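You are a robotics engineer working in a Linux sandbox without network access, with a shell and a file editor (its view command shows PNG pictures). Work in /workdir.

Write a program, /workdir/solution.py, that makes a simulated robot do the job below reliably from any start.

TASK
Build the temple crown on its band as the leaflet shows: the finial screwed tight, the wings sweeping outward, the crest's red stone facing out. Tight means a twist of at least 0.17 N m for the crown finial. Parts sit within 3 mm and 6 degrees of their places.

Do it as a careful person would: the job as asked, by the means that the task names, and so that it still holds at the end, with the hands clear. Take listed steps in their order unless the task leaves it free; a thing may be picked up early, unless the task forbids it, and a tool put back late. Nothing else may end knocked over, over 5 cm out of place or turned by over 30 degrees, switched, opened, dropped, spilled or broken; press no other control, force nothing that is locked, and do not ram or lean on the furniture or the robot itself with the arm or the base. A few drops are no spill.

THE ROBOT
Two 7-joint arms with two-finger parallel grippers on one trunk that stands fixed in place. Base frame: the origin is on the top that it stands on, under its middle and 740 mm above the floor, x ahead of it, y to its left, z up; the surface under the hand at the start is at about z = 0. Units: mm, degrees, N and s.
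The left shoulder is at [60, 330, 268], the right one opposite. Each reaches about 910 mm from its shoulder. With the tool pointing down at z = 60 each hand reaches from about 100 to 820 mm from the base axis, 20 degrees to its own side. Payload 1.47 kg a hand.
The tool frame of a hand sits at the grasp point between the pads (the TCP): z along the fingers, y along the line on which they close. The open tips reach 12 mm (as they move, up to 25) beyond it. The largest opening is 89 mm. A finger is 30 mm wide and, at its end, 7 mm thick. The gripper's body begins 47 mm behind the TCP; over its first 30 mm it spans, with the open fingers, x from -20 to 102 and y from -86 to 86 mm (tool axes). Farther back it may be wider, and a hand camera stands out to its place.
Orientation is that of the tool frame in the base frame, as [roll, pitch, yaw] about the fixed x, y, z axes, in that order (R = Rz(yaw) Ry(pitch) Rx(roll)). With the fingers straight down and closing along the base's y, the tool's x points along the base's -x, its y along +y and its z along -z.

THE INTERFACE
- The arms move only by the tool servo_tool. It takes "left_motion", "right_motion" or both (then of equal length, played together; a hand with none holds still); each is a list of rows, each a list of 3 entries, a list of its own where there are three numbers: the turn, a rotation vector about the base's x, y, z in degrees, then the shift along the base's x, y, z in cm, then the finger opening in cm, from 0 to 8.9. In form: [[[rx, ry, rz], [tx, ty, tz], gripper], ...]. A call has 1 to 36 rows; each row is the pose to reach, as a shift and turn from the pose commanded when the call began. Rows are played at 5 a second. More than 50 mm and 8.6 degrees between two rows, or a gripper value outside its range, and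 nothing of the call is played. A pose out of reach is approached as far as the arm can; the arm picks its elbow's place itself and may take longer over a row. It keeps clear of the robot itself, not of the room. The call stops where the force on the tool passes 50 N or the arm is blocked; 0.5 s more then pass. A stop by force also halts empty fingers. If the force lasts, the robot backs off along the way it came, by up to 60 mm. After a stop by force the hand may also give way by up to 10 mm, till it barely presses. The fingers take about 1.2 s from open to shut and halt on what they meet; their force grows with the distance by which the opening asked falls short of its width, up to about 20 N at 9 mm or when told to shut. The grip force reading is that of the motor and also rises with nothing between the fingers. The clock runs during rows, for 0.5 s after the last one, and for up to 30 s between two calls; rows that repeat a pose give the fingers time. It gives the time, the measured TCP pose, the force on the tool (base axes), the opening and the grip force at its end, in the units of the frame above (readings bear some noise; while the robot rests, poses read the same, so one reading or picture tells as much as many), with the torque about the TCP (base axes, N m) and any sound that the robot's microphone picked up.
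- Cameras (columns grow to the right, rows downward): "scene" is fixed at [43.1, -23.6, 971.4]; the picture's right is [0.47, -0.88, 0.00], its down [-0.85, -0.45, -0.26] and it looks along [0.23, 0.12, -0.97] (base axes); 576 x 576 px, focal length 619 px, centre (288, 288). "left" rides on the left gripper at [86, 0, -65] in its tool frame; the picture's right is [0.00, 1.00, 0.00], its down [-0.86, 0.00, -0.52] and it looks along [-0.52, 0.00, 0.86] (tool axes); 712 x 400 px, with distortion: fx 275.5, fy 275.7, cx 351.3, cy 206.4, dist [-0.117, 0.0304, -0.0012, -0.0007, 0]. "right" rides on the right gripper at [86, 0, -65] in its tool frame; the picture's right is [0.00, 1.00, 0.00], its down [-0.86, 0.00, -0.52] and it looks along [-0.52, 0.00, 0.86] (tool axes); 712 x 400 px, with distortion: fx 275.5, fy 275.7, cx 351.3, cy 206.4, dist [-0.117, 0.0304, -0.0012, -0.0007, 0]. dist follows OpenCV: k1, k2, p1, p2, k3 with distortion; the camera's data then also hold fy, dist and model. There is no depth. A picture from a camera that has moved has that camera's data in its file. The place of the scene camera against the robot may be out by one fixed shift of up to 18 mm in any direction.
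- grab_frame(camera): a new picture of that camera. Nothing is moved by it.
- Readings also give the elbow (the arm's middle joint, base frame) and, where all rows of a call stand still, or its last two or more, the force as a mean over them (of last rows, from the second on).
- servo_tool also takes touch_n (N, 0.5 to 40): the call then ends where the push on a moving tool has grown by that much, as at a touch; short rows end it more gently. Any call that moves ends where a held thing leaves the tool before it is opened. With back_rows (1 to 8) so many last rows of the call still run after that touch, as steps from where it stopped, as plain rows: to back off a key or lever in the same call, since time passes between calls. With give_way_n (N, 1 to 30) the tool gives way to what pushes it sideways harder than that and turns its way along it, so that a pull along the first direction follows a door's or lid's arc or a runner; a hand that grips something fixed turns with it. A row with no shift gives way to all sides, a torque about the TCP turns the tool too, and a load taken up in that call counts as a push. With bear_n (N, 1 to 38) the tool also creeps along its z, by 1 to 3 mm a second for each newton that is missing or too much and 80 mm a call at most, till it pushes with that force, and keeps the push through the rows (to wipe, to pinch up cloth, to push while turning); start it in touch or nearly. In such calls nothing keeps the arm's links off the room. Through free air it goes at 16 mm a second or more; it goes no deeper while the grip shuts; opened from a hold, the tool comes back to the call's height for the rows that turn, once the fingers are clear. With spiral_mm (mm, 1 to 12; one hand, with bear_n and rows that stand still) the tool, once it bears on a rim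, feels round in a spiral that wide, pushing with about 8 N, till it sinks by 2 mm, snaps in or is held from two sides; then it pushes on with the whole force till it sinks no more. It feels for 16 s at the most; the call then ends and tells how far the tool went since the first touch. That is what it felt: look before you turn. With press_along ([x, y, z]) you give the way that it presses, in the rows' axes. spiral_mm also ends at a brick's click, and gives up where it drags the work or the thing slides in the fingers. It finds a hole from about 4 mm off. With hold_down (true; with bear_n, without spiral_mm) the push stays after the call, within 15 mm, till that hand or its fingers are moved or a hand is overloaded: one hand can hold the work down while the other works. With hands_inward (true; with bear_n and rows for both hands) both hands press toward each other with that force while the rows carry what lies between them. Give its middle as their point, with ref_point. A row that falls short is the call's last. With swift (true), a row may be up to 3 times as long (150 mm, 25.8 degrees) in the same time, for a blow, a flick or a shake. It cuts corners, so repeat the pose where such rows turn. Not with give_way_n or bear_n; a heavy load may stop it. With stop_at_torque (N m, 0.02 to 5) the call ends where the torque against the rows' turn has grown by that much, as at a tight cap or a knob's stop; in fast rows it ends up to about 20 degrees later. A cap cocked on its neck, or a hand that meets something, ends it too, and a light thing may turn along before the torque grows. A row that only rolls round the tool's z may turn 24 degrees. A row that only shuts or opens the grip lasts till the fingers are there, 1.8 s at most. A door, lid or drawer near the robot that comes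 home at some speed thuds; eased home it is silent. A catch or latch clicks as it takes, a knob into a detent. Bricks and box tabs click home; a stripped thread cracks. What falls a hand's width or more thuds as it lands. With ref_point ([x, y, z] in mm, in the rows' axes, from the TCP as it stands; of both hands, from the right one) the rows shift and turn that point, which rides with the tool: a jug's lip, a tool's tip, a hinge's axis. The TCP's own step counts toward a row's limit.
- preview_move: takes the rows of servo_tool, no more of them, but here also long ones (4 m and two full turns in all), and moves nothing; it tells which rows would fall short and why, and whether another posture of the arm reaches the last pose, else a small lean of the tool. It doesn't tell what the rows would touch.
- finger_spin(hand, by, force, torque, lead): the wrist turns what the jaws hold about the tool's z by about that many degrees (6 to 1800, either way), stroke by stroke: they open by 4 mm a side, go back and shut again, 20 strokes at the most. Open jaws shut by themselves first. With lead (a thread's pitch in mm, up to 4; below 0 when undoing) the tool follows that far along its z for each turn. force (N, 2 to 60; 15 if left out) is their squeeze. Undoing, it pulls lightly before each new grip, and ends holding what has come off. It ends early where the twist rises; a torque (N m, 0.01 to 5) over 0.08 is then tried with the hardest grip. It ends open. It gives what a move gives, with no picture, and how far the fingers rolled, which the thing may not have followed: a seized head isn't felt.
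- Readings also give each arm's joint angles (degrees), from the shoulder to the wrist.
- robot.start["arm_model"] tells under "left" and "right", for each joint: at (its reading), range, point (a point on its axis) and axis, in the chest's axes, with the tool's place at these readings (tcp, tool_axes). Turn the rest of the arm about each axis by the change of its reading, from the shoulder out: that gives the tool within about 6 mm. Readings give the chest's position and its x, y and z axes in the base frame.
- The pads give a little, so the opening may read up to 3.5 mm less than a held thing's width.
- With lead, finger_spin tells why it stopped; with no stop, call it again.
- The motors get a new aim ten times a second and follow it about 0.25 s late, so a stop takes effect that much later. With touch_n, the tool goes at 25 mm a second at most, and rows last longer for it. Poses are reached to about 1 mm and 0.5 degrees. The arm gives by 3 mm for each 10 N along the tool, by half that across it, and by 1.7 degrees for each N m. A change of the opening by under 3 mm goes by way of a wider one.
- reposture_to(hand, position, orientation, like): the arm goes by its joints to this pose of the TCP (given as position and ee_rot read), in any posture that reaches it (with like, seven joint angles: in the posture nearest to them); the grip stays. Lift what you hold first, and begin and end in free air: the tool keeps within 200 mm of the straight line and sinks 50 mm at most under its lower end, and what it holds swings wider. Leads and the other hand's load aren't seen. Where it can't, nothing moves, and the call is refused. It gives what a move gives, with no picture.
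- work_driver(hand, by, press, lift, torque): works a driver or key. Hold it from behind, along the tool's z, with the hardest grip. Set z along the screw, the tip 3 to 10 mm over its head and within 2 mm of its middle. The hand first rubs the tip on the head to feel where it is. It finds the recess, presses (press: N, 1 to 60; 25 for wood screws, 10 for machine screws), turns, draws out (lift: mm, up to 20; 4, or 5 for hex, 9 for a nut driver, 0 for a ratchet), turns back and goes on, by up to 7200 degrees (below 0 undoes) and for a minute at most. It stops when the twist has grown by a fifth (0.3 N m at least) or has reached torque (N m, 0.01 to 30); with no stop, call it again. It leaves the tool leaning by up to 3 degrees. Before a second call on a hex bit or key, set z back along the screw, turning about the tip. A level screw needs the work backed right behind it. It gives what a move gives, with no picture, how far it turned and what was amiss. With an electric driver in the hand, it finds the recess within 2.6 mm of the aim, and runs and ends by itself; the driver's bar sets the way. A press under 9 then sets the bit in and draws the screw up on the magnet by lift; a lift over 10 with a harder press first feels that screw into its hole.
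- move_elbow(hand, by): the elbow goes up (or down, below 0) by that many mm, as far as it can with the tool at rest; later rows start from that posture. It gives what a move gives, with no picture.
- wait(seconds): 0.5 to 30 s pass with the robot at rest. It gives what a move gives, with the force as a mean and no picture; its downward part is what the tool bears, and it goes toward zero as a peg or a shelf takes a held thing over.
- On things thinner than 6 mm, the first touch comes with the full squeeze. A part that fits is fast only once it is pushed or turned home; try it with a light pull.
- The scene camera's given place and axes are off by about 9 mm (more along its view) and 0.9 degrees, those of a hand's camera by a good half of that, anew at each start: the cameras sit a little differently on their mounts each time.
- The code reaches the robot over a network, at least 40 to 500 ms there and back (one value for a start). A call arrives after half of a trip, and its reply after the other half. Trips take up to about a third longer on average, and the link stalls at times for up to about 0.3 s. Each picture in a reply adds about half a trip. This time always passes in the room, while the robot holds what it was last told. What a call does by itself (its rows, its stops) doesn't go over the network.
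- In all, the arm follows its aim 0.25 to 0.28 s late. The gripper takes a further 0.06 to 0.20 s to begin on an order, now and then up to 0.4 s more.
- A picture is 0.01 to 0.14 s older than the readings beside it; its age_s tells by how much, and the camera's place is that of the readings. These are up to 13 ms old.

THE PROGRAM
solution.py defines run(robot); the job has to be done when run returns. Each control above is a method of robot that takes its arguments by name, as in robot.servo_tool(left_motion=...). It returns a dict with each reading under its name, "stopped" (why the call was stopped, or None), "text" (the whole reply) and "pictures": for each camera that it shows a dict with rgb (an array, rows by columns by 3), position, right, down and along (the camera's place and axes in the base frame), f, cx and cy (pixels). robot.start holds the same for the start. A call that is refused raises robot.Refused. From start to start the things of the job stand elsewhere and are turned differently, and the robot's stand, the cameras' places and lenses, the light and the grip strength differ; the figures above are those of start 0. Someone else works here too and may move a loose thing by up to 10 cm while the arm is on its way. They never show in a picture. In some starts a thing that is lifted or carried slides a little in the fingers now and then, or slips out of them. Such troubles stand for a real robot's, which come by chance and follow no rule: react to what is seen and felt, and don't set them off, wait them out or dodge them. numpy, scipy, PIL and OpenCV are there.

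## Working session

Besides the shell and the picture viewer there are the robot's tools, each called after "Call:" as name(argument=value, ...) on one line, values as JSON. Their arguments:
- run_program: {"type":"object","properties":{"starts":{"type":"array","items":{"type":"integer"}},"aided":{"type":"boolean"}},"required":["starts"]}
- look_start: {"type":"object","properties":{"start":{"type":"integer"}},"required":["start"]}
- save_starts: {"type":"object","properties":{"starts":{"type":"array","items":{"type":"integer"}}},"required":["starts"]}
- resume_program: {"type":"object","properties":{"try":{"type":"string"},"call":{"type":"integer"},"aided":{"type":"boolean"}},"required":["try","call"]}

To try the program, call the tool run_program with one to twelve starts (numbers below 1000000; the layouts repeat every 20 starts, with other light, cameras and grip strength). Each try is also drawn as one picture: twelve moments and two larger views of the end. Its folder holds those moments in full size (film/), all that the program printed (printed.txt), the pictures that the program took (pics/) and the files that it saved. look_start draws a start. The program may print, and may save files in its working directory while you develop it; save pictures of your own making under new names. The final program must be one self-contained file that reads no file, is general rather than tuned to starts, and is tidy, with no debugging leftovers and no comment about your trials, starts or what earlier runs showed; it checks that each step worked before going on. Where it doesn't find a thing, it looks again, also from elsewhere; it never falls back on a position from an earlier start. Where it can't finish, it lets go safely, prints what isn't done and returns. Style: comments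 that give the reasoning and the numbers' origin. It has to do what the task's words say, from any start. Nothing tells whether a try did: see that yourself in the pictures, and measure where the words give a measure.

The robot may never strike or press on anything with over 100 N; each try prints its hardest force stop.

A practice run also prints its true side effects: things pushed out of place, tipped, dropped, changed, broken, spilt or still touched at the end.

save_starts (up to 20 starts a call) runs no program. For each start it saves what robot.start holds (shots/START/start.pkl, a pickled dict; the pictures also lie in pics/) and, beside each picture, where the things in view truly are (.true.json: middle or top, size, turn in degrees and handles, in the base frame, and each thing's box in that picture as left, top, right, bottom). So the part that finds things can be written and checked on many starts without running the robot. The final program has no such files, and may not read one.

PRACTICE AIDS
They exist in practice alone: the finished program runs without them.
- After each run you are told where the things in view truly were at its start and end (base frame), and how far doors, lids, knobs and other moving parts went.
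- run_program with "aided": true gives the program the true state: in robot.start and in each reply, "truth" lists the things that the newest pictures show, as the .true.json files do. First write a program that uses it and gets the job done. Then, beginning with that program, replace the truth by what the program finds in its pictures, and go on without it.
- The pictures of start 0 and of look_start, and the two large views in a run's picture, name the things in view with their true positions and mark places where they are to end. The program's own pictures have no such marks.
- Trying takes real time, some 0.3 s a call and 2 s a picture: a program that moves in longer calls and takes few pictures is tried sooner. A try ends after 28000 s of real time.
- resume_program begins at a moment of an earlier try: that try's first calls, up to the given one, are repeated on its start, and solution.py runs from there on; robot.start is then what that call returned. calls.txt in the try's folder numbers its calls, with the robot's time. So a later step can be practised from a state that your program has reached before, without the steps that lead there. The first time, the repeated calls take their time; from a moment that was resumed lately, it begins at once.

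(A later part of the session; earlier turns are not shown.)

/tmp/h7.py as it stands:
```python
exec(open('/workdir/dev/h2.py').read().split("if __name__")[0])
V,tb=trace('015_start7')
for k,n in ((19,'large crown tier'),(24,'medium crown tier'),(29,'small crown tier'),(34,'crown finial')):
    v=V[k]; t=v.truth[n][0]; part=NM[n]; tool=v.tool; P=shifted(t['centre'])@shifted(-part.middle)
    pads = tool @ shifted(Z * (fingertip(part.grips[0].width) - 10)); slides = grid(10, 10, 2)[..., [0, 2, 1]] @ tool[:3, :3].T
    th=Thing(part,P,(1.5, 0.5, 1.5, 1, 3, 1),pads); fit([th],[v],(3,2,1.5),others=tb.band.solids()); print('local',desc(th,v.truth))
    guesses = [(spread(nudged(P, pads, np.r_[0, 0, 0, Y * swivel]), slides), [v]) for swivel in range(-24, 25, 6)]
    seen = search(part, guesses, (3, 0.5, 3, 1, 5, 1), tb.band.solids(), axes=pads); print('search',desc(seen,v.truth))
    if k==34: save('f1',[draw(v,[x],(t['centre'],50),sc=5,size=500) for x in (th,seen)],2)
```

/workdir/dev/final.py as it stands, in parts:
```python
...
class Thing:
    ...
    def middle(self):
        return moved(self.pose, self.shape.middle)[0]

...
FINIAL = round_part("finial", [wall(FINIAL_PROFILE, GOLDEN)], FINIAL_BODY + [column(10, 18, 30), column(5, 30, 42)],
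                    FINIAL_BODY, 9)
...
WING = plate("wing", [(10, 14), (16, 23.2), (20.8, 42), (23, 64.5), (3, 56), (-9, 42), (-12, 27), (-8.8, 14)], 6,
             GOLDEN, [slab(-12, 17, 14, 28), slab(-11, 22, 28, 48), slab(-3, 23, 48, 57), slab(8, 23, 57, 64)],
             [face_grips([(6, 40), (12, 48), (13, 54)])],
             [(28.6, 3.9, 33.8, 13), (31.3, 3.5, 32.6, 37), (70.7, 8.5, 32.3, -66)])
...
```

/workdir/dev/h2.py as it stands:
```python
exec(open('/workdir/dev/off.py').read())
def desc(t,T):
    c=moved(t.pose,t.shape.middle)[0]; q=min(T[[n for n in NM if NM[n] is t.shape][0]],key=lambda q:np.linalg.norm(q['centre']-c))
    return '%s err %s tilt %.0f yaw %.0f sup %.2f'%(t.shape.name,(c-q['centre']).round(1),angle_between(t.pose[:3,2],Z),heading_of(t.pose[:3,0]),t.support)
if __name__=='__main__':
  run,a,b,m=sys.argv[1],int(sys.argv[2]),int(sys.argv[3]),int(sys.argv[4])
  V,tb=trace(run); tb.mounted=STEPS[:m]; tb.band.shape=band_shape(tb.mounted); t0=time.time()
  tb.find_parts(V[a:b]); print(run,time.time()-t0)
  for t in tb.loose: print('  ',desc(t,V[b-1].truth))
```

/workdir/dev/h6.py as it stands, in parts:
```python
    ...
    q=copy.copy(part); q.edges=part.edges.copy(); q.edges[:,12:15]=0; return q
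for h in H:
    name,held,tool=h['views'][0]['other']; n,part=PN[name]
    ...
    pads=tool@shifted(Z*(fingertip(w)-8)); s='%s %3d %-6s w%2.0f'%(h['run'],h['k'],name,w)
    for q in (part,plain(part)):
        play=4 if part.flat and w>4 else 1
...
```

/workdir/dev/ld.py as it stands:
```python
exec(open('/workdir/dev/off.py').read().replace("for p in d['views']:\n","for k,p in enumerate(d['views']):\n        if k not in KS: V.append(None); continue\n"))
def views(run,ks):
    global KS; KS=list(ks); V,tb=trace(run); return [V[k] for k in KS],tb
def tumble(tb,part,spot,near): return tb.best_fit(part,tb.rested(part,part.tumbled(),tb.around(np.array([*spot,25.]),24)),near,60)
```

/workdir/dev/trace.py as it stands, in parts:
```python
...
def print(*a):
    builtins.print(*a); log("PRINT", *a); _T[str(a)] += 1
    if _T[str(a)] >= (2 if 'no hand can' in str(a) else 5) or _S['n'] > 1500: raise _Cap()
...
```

```bash
cd /workdir && cat > /tmp/a.py <<'EOF'
exec(open('/workdir/dev/ld.py').read())
import copy
def both(part):
    q=copy.copy(part); e=part.edges.copy(); e[:,12:15]=0; q.edges=np.vstack([part.edges,e]); return q
def half(part):
    q=copy.copy(part); q.edges=part.edges.copy(); k=np.arange(len(q.edges)); q.edges[(k//1)%2==1,12:15]=0; return q
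sets=[(130,(237,68)),(146,(473,-318)),(165,(468,-313)),(182,(430,-370)),(235,(415,-370)),(96,(356,-279))]
V,tb=views('024_start11',[k+i for k,_ in sets for i in range(4)])
for n,(k,spot) in enumerate(sets):
    near=V[4*n:4*n+4]; s=str(spot)
    for part in (WING,FINIAL):
        for q in (part,half(part)):
            t0=time.time(); t=tumble(tb,q,spot,near); s+=' | %s %.2f %s'%(q.name,t.support,t.middle.round())
    print(s,flush=True)
EOF
python3 /tmp/a.py > /tmp/a.txt & sed -e 's/for q in (part,plain(part)):/for q in (half(part),):/' -e 's/^for h in H:/def half(part):\n    q=copy.copy(part); q.edges=part.edges.copy(); q.edges[1::2,12:15]=0; return q\nfor h in H:/' dev/h6.py > /tmp/h7.py; python3 /tmp/h7.py; wait; cat /tmp/a.txt
```

```text
022_start1  99 finial w24 | 0.68  0.8  -2 | 0.68  0.7  -2 |
022_start1 117 wing   w 4 | 0.04 21.2   0 | 0.75  0.2   0 |
022_start1 123 wing   w 4 | 0.68  1.2   0 | 0.70  1.2   1 |
022_start1 129 crest  w 4 | 0.75  1.2   0 | 0.76  1.3   0 |
022_start5  69 wing   w 4 | 0.44  3.3  -0 | 0.75  1.3   0 |
022_start5  87 wing   w 4 | 0.67  1.2   1 | 0.70  0.8   0 |
022_start5  89 wing   w 4 | 0.41  2.3  -3 | 0.65  0.4  -0 |
022_start5  95 crest  w38 | 0.67  0.9   3 | 0.68  1.9   7 |
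022_start5 109 crest  w 4 | 0.71  1.3   0 | 0.73  1.3   0 |
022_start7  64 finial w24 | 0.51  1.0  -2 | 0.61  0.6   7 |
022_start7  82 wing   w 4 | 0.68  0.8  -1 | 0.70  0.9  -1 |
022_start7  88 wing   w 4 | 0.63  0.9   0 | 0.72  0.2   1 |
022_start7  94 crest  w 4 | 0.68  1.2  -1 | 0.70  0.9  -1 |
023_start16  84 finial w24 | 0.67  1.0  -0 | 0.73  1.3   1 |
023_start16  86 finial w24 | 0.69  0.7   0 | 0.72  1.3   4 |
023_start16 216 wing   w 4 | 0.52  1.0  -2 | 0.79  0.5   0 |
023_start16 237 wing   w 4 | 0.69  0.8  -0 | 0.73  0.7  -1 |
023_start7  54 finial w24 | 0.65  0.8  -1 | 0.67  1.0  -1 |
023_start7 112 wing   w 4 | 0.56  0.8   0 | 0.57  0.9   1 |
023_start7 118 wing   w 4 | 0.65  0.3  -0 | 0.71  0.4   0 |
023_start7 147 wing   w 4 | 0.48  1.0  -2 | 0.66  0.6   1 |
024_start11  50 finial w24 | 0.47  2.4  -2 | 0.67  1.1   1 |
024_start11  79 wing   w 4 | 0.75  0.4   0 | 0.75  0.5   0 |
024_start11 117 wing   w29 | 0.71  0.7   2 | 0.75  0.5   1 |
028_start0  74 finial w24 | 0.65  0.5   0 | 0.71  0.4   1 |
028_start0  92 wing   w 4 | 0.68  0.5   0 | 0.73  1.3   1 |
028_start0  98 wing   w 4 | 0.59  0.9   1 | 0.67  1.0   2 |
028_start0 104 crest  w 4 | 0.73  0.8  -1 | 0.75  1.1  -1 |
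028_start11  99 finial w24 | 0.47  1.0   1 | 0.63  1.4   2 |
028_start11 117 wing   w 4 | 0.72  0.6   0 | 0.75  0.7   1 |
028_start11 134 wing   w 4 | 0.73  1.1   0 | 0.74  1.1   0 |
028_start11 140 wing   w29 | 0.36  2.8  -1 | 0.64  0.7   1 |
028_start11 142 wing   w29 | 0.66  4.1  -9 | 0.67  3.7  -7 |
028_start11 144 wing   w29 | 0.45  4.0   9 | 0.72  0.9   1 |
028_start11 162 wing   w29 | 0.63  1.4  -0 | 0.64  4.6   9 |
028_start11 176 wing   w 4 | 0.57  0.5   0 | 0.73  0.8   2 |
028_start11 182 crest  w38 | 0.38  1.7  -3 | 0.65  1.0  -0 |
028_start11 196 crest  w 4 | 0.65  1.6  -0 | 0.75  1.3  -0 |
028_start14  54 finial w24 | 0.56  0.7   1 | 0.67  0.6   2 |
028_start14  56 finial w24 | 0.57  0.4   1 | 0.64  0.7   1 |
028_start14  74 wing   w 4 | 0.57  0.7   1 | 0.65  0.3   1 |
028_start14  80 wing   w 4 | 0.66  1.1  -1 | 0.68  1.0  -0 |
028_start14  86 crest  w38 | 0.67  0.7   1 | 0.68  0.9   3 |
028_start14 100 crest  w 4 | 0.71  0.4   0 | 0.73  0.7   0 |
028_start15  47 finial w24 | 0.58  0.3   1 | 0.68  0.1   3 |
028_start15  64 wing   w 4 | 0.68  0.8   0 | 0.73  0.8   1 |
028_start15  65 wing   w 4 | 0.66  0.4  -1 | 0.69  0.7   0 |
028_start15  88 wing   w 4 | 0.68  1.1   0 | 0.71  0.8   0 |
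028_start15  94 wing   w 4 | 0.41  1.6   0 | 0.66  0.9   1 |
028_start15 104 wing   w 4 | 0.54  1.5  -1 | 0.74  1.0   1 |
028_start15 109 crest  w38 | 0.70  0.8   1 | 0.71  0.5   1 |
028_start15 123 crest  w 4 | 0.75  0.9   0 | 0.76  1.1   1 |
(237, 68) | wing 0.64 [240.  70.  15.] | wing 0.70 [240.  70.  15.] | finial 0.20 [229.  80.  20.] | finial 0.21 [243.  74.  24.]
(473, -318) | wing 0.40 [ 472. -303.   17.] | wing 0.39 [ 466. -320.   29.] | finial 0.18 [ 494. -324.   14.] | finial 0.20 [ 480. -331.   28.]
(468, -313) | wing 0.46 [ 473. -302.   15.] | wing 0.37 [ 482. -308.   26.] | finial 0.18 [ 484. -331.   30.] | finial 0.21 [ 475. -331.   22.]
(430, -370) | wing 0.39 [ 432. -370.   25.] | wing 0.42 [ 409. -370.   25.] | finial 0.22 [ 455. -355.   32.] | finial 0.24 [ 445. -384.   15.]
(415, -370) | wing 0.39 [ 388. -370.   25.] | wing 0.40 [ 414. -370.   25.] | finial 0.23 [ 391. -384.   14.] | finial 0.20 [ 397. -385.   16.]
(356, -279) | wing 0.84 [ 358. -279.   22.] | wing 0.80 [ 358. -279.   22.] | finial 0.30 [ 342. -285.   20.] | finial 0.32 [ 342. -285.   20.]
```

```bash
cd /workdir; wc -l dev/src/*; cat dev/build.sh; cat dev/src/10_geometry* dev/src/20_kinematics*
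```

```text
  157 dev/src/10_geometry.py
  105 dev/src/20_kinematics.py
  247 dev/src/30_arm.py
  257 dev/src/40_edges.py
  177 dev/src/50_shapes.py
   79 dev/src/60_search.py
  274 dev/src/70_table.py
  346 dev/src/80_job.py
 1642 total
#!/bin/bash
cd /workdir; cat dev/src/[1-9]*.py > dev/final.py
if [ "$1" = final ]; then cp dev/final.py solution.py; else cat dev/final.py dev/trace.py > solution.py; fi
python3 -c "import ast;ast.parse(open('/workdir/solution.py').read())" && wc -l solution.py
import collections
import functools
import itertools

import cv2
import numpy as np
from scipy.spatial.transform import Rotation

# --------------------------------------------------------------------------- geometry
# Lengths are in mm and angles in degrees. A pose is a 4 x 4 matrix.

X, Y, Z = np.eye(3)
inverse = np.linalg.inv


def unit(vectors):
    return vectors / np.maximum(np.linalg.norm(vectors, axis=-1, keepdims=True), 1e-9)


def wrap(angle):
    return (angle + 180) % 360 - 180


def angle_between(a, b):
    return np.degrees(np.arctan2(np.linalg.norm(np.cross(a, b), axis=-1), np.sum(a * b, axis=-1)))


def heading_of(vector):
    return np.degrees(np.arctan2(vector[..., 1], vector[..., 0]))


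def shifted(offset):
    pose = np.eye(4)
    pose[:3, 3] = offset
    return pose


def turned(rotation_vector):
    pose = np.eye(4)
    pose[:3, :3] = Rotation.from_rotvec(rotation_vector, degrees=True).as_matrix()
    return pose


def turn_of(pose):
    return Rotation.from_matrix(pose[..., :3, :3]).as_rotvec(degrees=True)


def swing(a, b):
    """The shortest turn that takes direction a to direction b."""
    return turned(unit(np.cross(a, b) + 1e-8 * X) * angle_between(a, b))


def place(pose):
    return pose[..., :3, 3]


def moved(pose, points):
    return points @ np.swapaxes(pose[..., :3, :3], -1, -2) + place(pose)[..., None, :]


def raised(pose, height):
    return shifted(Z * height) @ pose


def apart(pose, other):
    """The mm and the degrees between two poses."""
    return np.linalg.norm(place(pose) - place(other)), np.linalg.norm(turn_of(pose @ inverse(other)))


def between(start, goal, share):
    pose = turned(turn_of(goal @ inverse(start)) * share) @ start
    pose[:3, 3] = place(start) + (place(goal) - place(start)) * share
    return pose


def pointing(heading, tilt):
    """Fingers down and camera side toward the heading; a tilt above 0 lifts the camera side."""
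    return turned(Z * heading) @ turned(-Y * tilt) @ turned(X * 180)


def all_round(count, pose=np.eye(4)):
    """The pose turned about the vertical in equal steps."""
    return np.array([turned(Z * heading) @ pose for heading in np.arange(count) * 360 / count])


def grid(half_x, half_y, step):
    """Level offsets around the origin, as an array of rows, columns and coordinates."""
    x, y = np.meshgrid(np.arange(-half_x, half_x + 1e-3, step), np.arange(-half_y, half_y + 1e-3, step), indexing="ij")
    return np.stack([x, y, np.zeros_like(x)], axis=-1)


def spread(pose, offsets):
    poses = np.tile(pose, (offsets.size // 3, 1, 1))
    poses[:, :3, 3] += offsets.reshape(-1, 3)
    return poses


class Solid:
    """A box, or a cylinder about its own z, given by two opposite corners in some frame.

    A cylinder's radius may shrink by `taper` toward its top, which counts for distances only.
    """

    def __init__(self, low, high, cylinder=False, frame=np.eye(4), taper=0):
        self.low, self.high, self.cylinder = np.minimum(low, high), np.maximum(low, high), cylinder
        self.frame, self.taper, self.half = frame, taper, (self.high - self.low) / 2
        self.middle, self.size = moved(frame, (self.high + self.low) / 2)[0], np.linalg.norm(self.half)

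    def at(self, pose):
        return Solid(self.low, self.high, self.cylinder, pose @ self.frame, self.taper)

    def distance(self, points):
        x, y, z = np.moveaxis((points - self.middle) @ self.frame[:3, :3], -1, 0)
        if self.cylinder:
            x = np.hypot(x, y) - self.half[0] + self.taper * np.clip(0.5 + z / self.half[2] / 2, 0, 1)
            y = np.minimum(x, 0)
        else:
            x, y = np.abs(x) - self.half[0], np.abs(y) - self.half[1]
        z = np.abs(z) - self.half[2]
        outside = np.sqrt(np.maximum(x, 0) ** 2 + np.maximum(y, 0) ** 2 + np.maximum(z, 0) ** 2)
        return outside + np.minimum(np.maximum(np.maximum(x, y), z), 0)

    def hides(self, points, eye, margin):
        """Whether the solid, grown by the margin, lies between the eye and each point."""
        half = np.maximum(self.half + margin, 0.1)
        origin, ray = (points - self.middle) @ self.frame[:3, :3], (eye - points) @ self.frame[:3, :3] + 1e-9
        middle, reach = -origin / ray, half / np.abs(ray)
        if self.cylinder:
            length = np.sum(ray[:, :2] ** 2, axis=1, keepdims=True)
            middle[:, :2] = -np.sum((origin * ray)[:, :2], axis=1, keepdims=True) / length
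            room = half[0] ** 2 - np.sum((origin + middle * ray)[:, :2] ** 2, axis=1, keepdims=True)
            reach[:, :2] = np.sign(room) * np.sqrt(np.abs(room) / length)
        return np.maximum((middle - reach).max(axis=1), 0) < np.minimum((middle + reach).min(axis=1), 1)

    def surface(self, spacing):
        counts = np.ceil(2 * self.half / spacing).astype(int) + 1
        grid = np.array(list(itertools.product(*[np.linspace(-1, 1, n) for n in counts])))
        grid = grid[np.abs(grid).max(axis=1) == 1]
        if self.cylinder:
            grid[:, :2] = unit(grid[:, :2]) * np.abs(grid[:, :2]).max(axis=1, keepdims=True)
        return (grid * self.half) @ self.frame[:3, :3].T + self.middle


def column(radius, bottom, top, x=0, y=0, taper=0):
    return Solid([x - radius, y - radius, bottom], [x + radius, y + radius, top], cylinder=True, taper=taper)


def clearance(points, solids, margins=0, far=60.0):
    """The least distance, up to `far`, from each set of points (last but one axis) to any of the solids."""
    least = np.full(points.shape[:-2], far)
    low, high = points.min(axis=-2), points.max(axis=-2)
    for solid in solids:
        near = solid.distance((low + high) / 2) - np.linalg.norm(high - low, axis=-1) / 2 < least + np.max(margins)
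        if near.any():
            least[near] = np.minimum(least[near], (solid.distance(points[near]) - margins).min(axis=-1))
    return least


# --------------------------------------------------------------------------- the robot's shape

FULL_OPENING, PAD = 89, 15  # the pads reach this far to either side of the TCP
# The hand camera in the tool frame, as specified; columns: right, down, along, place.
CAMERA_MOUNT = shifted([86, 0, -65]) @ turned(-Y * 31.07) @ turned(Z * 90)


def fingertip(opening):
    """How far the tips reach past the TCP: they swing on 55 mm links, from 12 mm open to 25 mm shut."""
    return np.sqrt(55 ** 2 - (opening / 2 - 9) ** 2) - 30


def finger_solids(opening):
    """Pad, back, knuckle and links of both fingers in the tool frame, measured from pictures."""
    gap, tip, linkage = opening / 2, fingertip(opening), 54 + 0.4 * opening
    return [Solid([-width, side * gap, tip - back], [width, side * outer, tip - front])
            for side in (1, -1)
            for width, outer, back, front in ((PAD, gap + 7, 41, 0), (9, gap + 14, 45, 8), (15, gap + 20, 60, 41),
                                              (8, gap + 30, 70, 48), (15, linkage, 100, 60))]


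# The gripper's body in three steps and its plug; the camera and its stalk.
PALM = [Solid([-23, -54, -60], [23, 54, -45]), Solid([-33, -54, -100], [33, 54, -60]), column(42, -170, -100),
        Solid([-58, -20, -125], [-30, 20, -75])]
CAMERA_BODY = [Solid([70, -22, -92], [106, 22, -50]), Solid([33, -10, -125], [80, 10, -80])]
PALM_POINTS = np.vstack([solid.surface(18) for solid in PALM + CAMERA_BODY])


def hand_points(*openings):
    """Points on the hand's surface, with the fingers at each of the openings."""
    return np.vstack([PALM_POINTS] + [solid.surface(8 if solid.high[2] > -20 else 15)
                                      for opening in openings for solid in finger_solids(opening)])


LINK_RADIUS = 52
MAST = [column(50, 0, 60), Solid([-75, -28, 0], [68, 28, 105]), Solid([-80, -18, 0], [18, 18, 1000])]  # of the scene camera


class Chain:
    """The kinematics of one arm, from robot.start["arm_model"], for many postures at once."""

    def __init__(self, model, chest):
        self.zero, self.limits = np.array(model["at"]), np.array(model["range"])
        self.limits[3, 0] = 42  # with less bend at the elbow, the robot counts the arm as stretched
        self.points = moved(chest, np.array(model["point"]))
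        self.axes = unit(np.array(model["axis"])) @ chest[:3, :3].T
        tool = shifted(model["tcp"])
        tool[:3, :3] = Rotation.from_matrix(np.array(model["tool_axes"]).T).as_matrix()
        self.tool = chest @ tool

    def forward(self, joints):
        """The tool's poses, and a point on each joint's axis with that axis."""
        pose, points, axes = np.tile(np.eye(4), (len(joints), 1, 1)), [], []
        for point, axis, angle in zip(self.points, self.axes, (joints - self.zero).T):
            points.append(pose[:, :3, :3] @ point + place(pose))
            axes.append(pose[:, :3, :3] @ axis)
            step = np.tile(np.eye(4), (len(joints), 1, 1))
            step[:, :3, :3] = Rotation.from_rotvec(np.outer(angle, axis), degrees=True).as_matrix()
            step[:, :3, 3] = point - step[:, :3, :3] @ point
            pose = pose @ step
        return pose @ self.tool, np.stack(points, axis=1), np.stack(axes, axis=1)

    def solve(self, goals):
        """Elbow-up postures for the goals, and the degrees that each has to spare at its joints' ends."""
        joints = np.tile([0.0, -10, 0, 120, 0, 70, 0], (len(goals), 1))
        wrists = place(goals) - 200 * goals[:, :3, 2]
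        joints[:, 0] = heading_of(wrists - self.points[0]) * np.sign(self.axes[0, 2])
        # Damped least squares for the place and the direction of the tool. The freedom that is
        # left goes into keeping the upper arm (joint 3) and the forearm (joint 5) unrolled.
        unroll = np.diag([0, 0, 1, 0, 0.25, 0]) * 1e-3
        for _ in range(30):
            tool, points, axes = self.forward(joints)
            along = tool[:, None, :3, 2]
            jacobian = np.concatenate([np.cross(axes, place(tool)[:, None] - points) / 150,
                                       np.cross(axes, along)], axis=2)[:, :6]
            error = np.concatenate([(place(goals) - place(tool)) / 150, goals[:, :3, 2] - along[:, 0]], axis=1)
            normal = jacobian @ np.swapaxes(jacobian, 1, 2) + unroll + 2e-3 * np.eye(6)
            pull = jacobian @ error[..., None] - (np.radians(joints[:, :6]) @ unroll)[..., None]
            step = np.degrees(np.linalg.solve(normal, pull)[..., 0])
            joints[:, :6] += step / np.maximum(1, np.abs(step).max(axis=1, keepdims=True) / 15)
        tool, _, axes = self.forward(joints)
        joints[:, 6] = np.sum(turn_of(goals @ inverse(tool)) * axes[:, 6], axis=1)
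        spare = np.minimum(joints - self.limits[:, 0], self.limits[:, 1] - joints).min(axis=1)
        missed = np.linalg.norm(place(goals) - place(tool), axis=1) + angle_between(goals[:, :3, 2], tool[:, :3, 2])
        return joints, np.where(missed < 3, spare, -missed)

    def stages(self, start, end):
        """Postures from start to end, so close that the tool keeps well within reposture_to's bounds between them.

        It refuses a move on which the tool would stray 200 mm from the straight line or sink 50 mm.
        """
        path = place(self.forward(np.linspace(start, end, 9))[0])
        stray = np.linalg.norm(path - np.linspace(path[0], path[-1], 9), axis=1).max()
        if stray < 140 and path[:, 2].min() > path[[0, -1], 2].min() - 25:
            return [end]
        return self.stages(start, (start + end) / 2) + self.stages((start + end) / 2, end)

    def link_points(self, joints):
        """Points along the middle of the arm, from the elbow to the flange."""
        tool, points, _ = self.forward(joints)
        flange = place(tool) - 190 * tool[:, :3, 2]
        forearm = [points[:, 3] + (points[:, 5] - points[:, 3]) * share for share in np.linspace(0, 1, 6)]
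        return np.stack(forearm + [points[:, 6], flange], axis=1)
```

```bash
cd /workdir; cat dev/src/30_arm*
```

```text
# --------------------------------------------------------------------------- moving an arm

TRAVEL_FLOOR = 205  # a hand crosses the table above this: the finished crown is 189 mm high


class Trouble(Exception):
    """A step did not work out. It may be tried again."""


class OutOfReach(Trouble):
    """An arm found no way to its goal."""


def still(opening, rows=1):
    return [[[0, 0, 0], [0, 0, 0], opening / 10]] * rows


def straight(start, goal, step=45, turn=8.4):
    """Poses up to the goal, within what one row may shift and turn (50 mm, 8.6 degrees)."""
    distance, angle = apart(start, goal)
    count = int(np.ceil(max(distance / step, angle / turn, 1)))
    return [between(start, goal, share) for share in np.linspace(0, 1, count + 1)[1:]]


def overhead(poses, points):
    """The poses, raised until the points, and a part hanging 50 mm under them, clear everything on the table."""
    poses = poses.copy()
    poses[:, 2, 3] = np.maximum(poses[:, 2, 3], TRAVEL_FLOOR + 50 - (poses[:, 2, :3] @ points.T).min(axis=1))
    return poses


class Arm:
    """One arm with its gripper and camera."""

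    def __init__(self, robot, side):
        self.robot, self.side, self.reply = robot, side, robot.start
        chest = shifted(robot.start["chest position"])
        chest[:3, :3] = np.array(robot.start["chest axes"]).T
        self.chain = Chain(robot.start["arm_model"][side], chest)
        self.shoulder = self.chain.points[0]
        self.outward = np.sign(self.shoulder[1])
        self.column = column(LINK_RADIUS, 0, self.shoulder[2] + 62, *self.shoulder[:2])
        self.opening = FULL_OPENING  # as ordered
        self.mount_error = np.eye(4)  # from the camera's given pose to its true one
        self.part = self.grips = self.held = None  # what the hand holds, how, and its pose in the tool frame
        self.partner = None
        self.missed = []  # poses that turned out to be out of reach

    def reading(self, name):
        return np.array(self.reply[f"{self.side}_{name}"], float)

    @property
    def pose(self):
        pose = shifted(self.reading("position"))
        pose[:3, :3] = Rotation.from_euler("xyz", self.reading("ee_rot"), degrees=True).as_matrix()
        return pose

    @property
    def width(self):
        return float(np.clip(self.reading("width"), 0, FULL_OPENING))

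    @property
    def stopped(self):
        return self.reply["stopped"]

    def holds(self):
        """The pads give, but never down to nothing, even on a 4 mm plate."""
        return self.part is not None and self.width > 1.5

    def hand_solids(self):
        return [solid.at(self.pose) for solid in PALM + finger_solids(self.width)]

    def solids(self):
        joints = self.reading("joint angles")[None]
        # The upper arm leaves the shoulder sideways, along the second joint's axis.
        side = self.chain.forward(joints)[2][0, 1]
        links = np.vstack([self.shoulder, self.shoulder + 130 * side, self.chain.link_points(joints)[0]])
        return (self.hand_solids() + [solid.at(self.pose) for solid in CAMERA_BODY]
                + [column(LINK_RADIUS, 0, np.linalg.norm(b - a)).at(shifted(a) @ swing(Z, b - a))
                   for a, b in zip(links, links[1:])])

    def load_solids(self):
        return [solid.at(self.pose @ self.held) for solid in self.part.solids] if self.part else []

    def room(self, poses, joints, points, solids):
        """The clearance of hand and links, less a margin that grows away from the fingertips."""
        margins = 0.5 + 0.05 * np.maximum(np.linalg.norm(points, axis=1) - 30, 0)
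        return np.minimum(clearance(moved(poses, points), solids, margins),
                          clearance(self.chain.link_points(joints), solids, LINK_RADIUS + 5))

    def leeway(self, poses, joints, points):
        """How far hand and links stay out of the room that the robot insists on round its own body."""
        hand, links = moved(poses, points[::3]), self.chain.link_points(joints)
        gaps = ((MAST, 5, 55), ([self.column], 40, 40), ([self.partner.column], 85, 100),
                (self.partner.solids(), 50, 100))
        return np.min([np.minimum(clearance(hand, solids, hand_gap), clearance(links, solids, link_gap))
                       for solids, hand_gap, link_gap in gaps], axis=0)

    def merit(self, poses, points, solids, floors=(), slack=0):
        """How comfortable each pose is, up to 12; -inf where it is out of reach or, by over `slack`, out of room.

        The fingertips may press 0.8 mm into the floors, which takes about 2 N.
        """
        merits, over_floor = np.full(len(poses), -np.inf), 0.05 * (points[:, 2].max() - points[:, 2]) - 0.8
        usable = (poses[:, 2, :3] @ points[::3].T).min(axis=1) + poses[:, 2, 3] > -0.8 - slack
        for missed in self.missed:
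            usable &= ((np.linalg.norm((place(poses) - place(missed))[:, :2], axis=1) > 40)
                       | (np.linalg.norm(turn_of(poses @ inverse(missed)), axis=1) > 25))
        for some in np.array_split(np.flatnonzero(usable), usable.sum() // 300 + 1):  # in batches, to spare memory
            some = some[clearance(moved(poses[some], points), floors, over_floor, far=1.0) + slack > 0]
            above = overhead(poses[some], points)
            (joints, joints_above), spares = (np.split(result, 2)
                                              for result in self.chain.solve(np.vstack([poses[some], above])))
            spare = np.minimum(*spares) - 1
            kept = (spare > 0) & (np.abs(joints[:, 6] - joints_above[:, 6]) < 180)
            some, joints = some[kept], joints[kept]
            room = self.room(poses[some], joints, points, solids) + slack
            leeway = np.minimum(self.leeway(poses[some], joints, points),
                                self.leeway(above[kept], joints_above[kept], points))
            shares = np.clip([room / 4, spare[kept] / 25, leeway / 40], 0, 1)
            merits[some] = np.where(shares.min(axis=0) > 0, 4 * np.sqrt(shares).sum(axis=0), -np.inf)
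        return merits

    def call(self, control, **arguments):
        try:
            self.reply = getattr(self.robot, control)(**arguments)
        except self.robot.Refused as refusal:
            raise Trouble(f"{control} was refused: {refusal}")

    def rows(self, rows, **options):
        self.call("servo_tool", **{self.side + "_motion": rows}, **options)

    def rows_for(self, path, origin):
        return [[turn_of(pose @ inverse(origin)).tolist(), ((place(pose) - place(origin)) / 10).tolist(),
                 self.opening / 10] for pose in path]

    def play(self, path, **options):
        """Follows the poses until the path ends or the robot stops."""
        origin = self.pose
        for first in range(0, len(path), 36):
            piece = path[first:first + 36]
            self.rows(self.rows_for(piece, origin), **options)
            origin = piece[-1]
            if self.stopped:
                return

    def glide(self, goal, step=25, **options):
        self.play(straight(self.pose, goal, step), **options)

    def set_opening(self, opening):
        self.opening = float(np.clip(opening, 0, FULL_OPENING))
        self.rows(still(self.opening))

    def settle(self, goal, height_play=1.0):
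        """Joint friction leaves a move up to 1.5 mm off; damped corrections bring that under 0.4 mm."""
        for _ in range(6):
            error = place(goal) - place(self.pose)
            if np.linalg.norm(error[:2]) < 0.4 and abs(error[2]) < height_play and apart(self.pose, goal)[1] < 0.7:
                return
            self.glide(between(self.pose, goal, 0.7))

    def route(self, goal, solids):
        """Poses with their postures that lead to the goal by steady turns of the joints, clear of everything."""
        points = hand_points(max(self.width, self.opening))[::2]
        if self.part:
            points = np.vstack([points, moved(self.held, self.part.points)])
        solids = solids + self.partner.load_solids() + [column(2000, 0, TRAVEL_FLOOR - 25)]
        start, end = self.reading("joint angles"), self.chain.solve(goal[None])[0][0]
        middle = self.chain.forward((start + end)[None] / 2)[0][0]
        outward = unit((place(middle) - self.shoulder) * [1, 1, 0])
        asides = [outward * out for out in (0, 70, -70, 140, -140)] + [X * 100, X * 200]  # the latter, round the mast
        detours = np.array([shifted(Z * up + aside) @ middle for up in (0, 50, 110, 180) for aside in asides])
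        postures, spares = self.chain.solve(detours)
        routes, rooms = [[start, end]] + [[start, posture, end] for posture in postures[spares > 3]], []
        for route in routes:
            joints = np.vstack([np.linspace(a, b, 20) for a, b in zip(route, route[1:])])[1:-1]
            poses = self.chain.forward(joints)[0]
            rooms.append(min(self.room(poses, joints, points, solids).min(), self.leeway(poses, joints, points).min()))
            if rooms[-1] > 10:
                break
        if max(rooms) < -5:
            return []
        route = routes[np.argmax(rooms)]
        postures = [stage for a, b in zip(route, route[1:]) for stage in self.chain.stages(a, b)]
        return list(zip([*self.chain.forward(np.array(postures))[0][:-1], goal], postures))

    def travel(self, goal, solids):
        """Goes up, across above everything on the table, and down to the goal.

        Crossing by rows would let the elbow drift, so the arm crosses by its joints, into the posture planned for.
        """
        up, over = overhead(np.array([self.pose, goal]), hand_points(self.width))
        if apart(self.pose, up)[0] > 10:
            self.glide(up, 45)
            self.check_unstopped()
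        route = self.route(over, solids)
        for pose, joints in route:
            angles = Rotation.from_matrix(pose[:3, :3]).as_euler("xyz", degrees=True)
            try:
                self.call("reposture_to", hand=self.side, position=place(pose).tolist(), orientation=angles.tolist(),
                          like=joints.tolist())
            except Trouble:
                break
            self.check_unstopped()
        if apart(self.pose, over)[0] < 10 < apart(self.pose, goal)[0]:
            self.glide(goal, 45)
            self.check_unstopped()
        distance, angle = apart(self.pose, goal)
        if distance > 12 or angle > 4:
            self.missed.append(goal)
            raise OutOfReach(f"the {self.side} arm cannot reach its goal")

    def check_unstopped(self):
        if self.stopped:
            raise Trouble(f"the {self.side} arm was stopped on its way: {self.stopped}")

    def park(self, solids):
        """Moves out to the arm's own side, which leaves the whole board to the other one."""
        goal = shifted(self.shoulder * [1, 1, 0] + [170, 440 * self.outward, 290]) @ pointing(30 * self.outward, 0)
        if apart(self.pose, goal)[0] > 20:
            self.travel(goal, solids)

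    def look(self):
        self.rows(still(self.opening, 2))  # a picture is older than its readings, so the hand has to be at rest
        picture = self.robot.grab_frame(camera=self.side)["pictures"][self.side]
        return View(picture, self, self.pose, self.hand_solids() + self.partner.solids())

    def look_at(self, target, heading, tilt, distance, solids):
        """A list with a picture of the target, from the pose asked for or a comfortable one near it, if there is one."""
        changes = np.array(list(itertools.product((0, 12, -12, 25, -25, 40, -40), (0, 10, -10, -20), (0, 40))))
        poses = []
        for turn, lean, back in changes:
            tool = pointing(heading + turn, tilt + lean)
            poses.append(shifted(target - moved(tool @ CAMERA_MOUNT, Z * (distance + back))[0]) @ tool)
        everything = solids + [column(2000, 0, TRAVEL_FLOOR - 45)] + self.partner.load_solids()
        merits = self.merit(np.array(poses), hand_points(FULL_OPENING), everything) - np.abs(changes).sum(axis=1) / 15
        if not np.isfinite(merits.max()):
            return []
        try:
            self.travel(poses[np.argmax(merits)], solids)
        except OutOfReach:
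            return []
        if self.opening < FULL_OPENING:
            self.set_opening(FULL_OPENING)
        return [self.look()]
```

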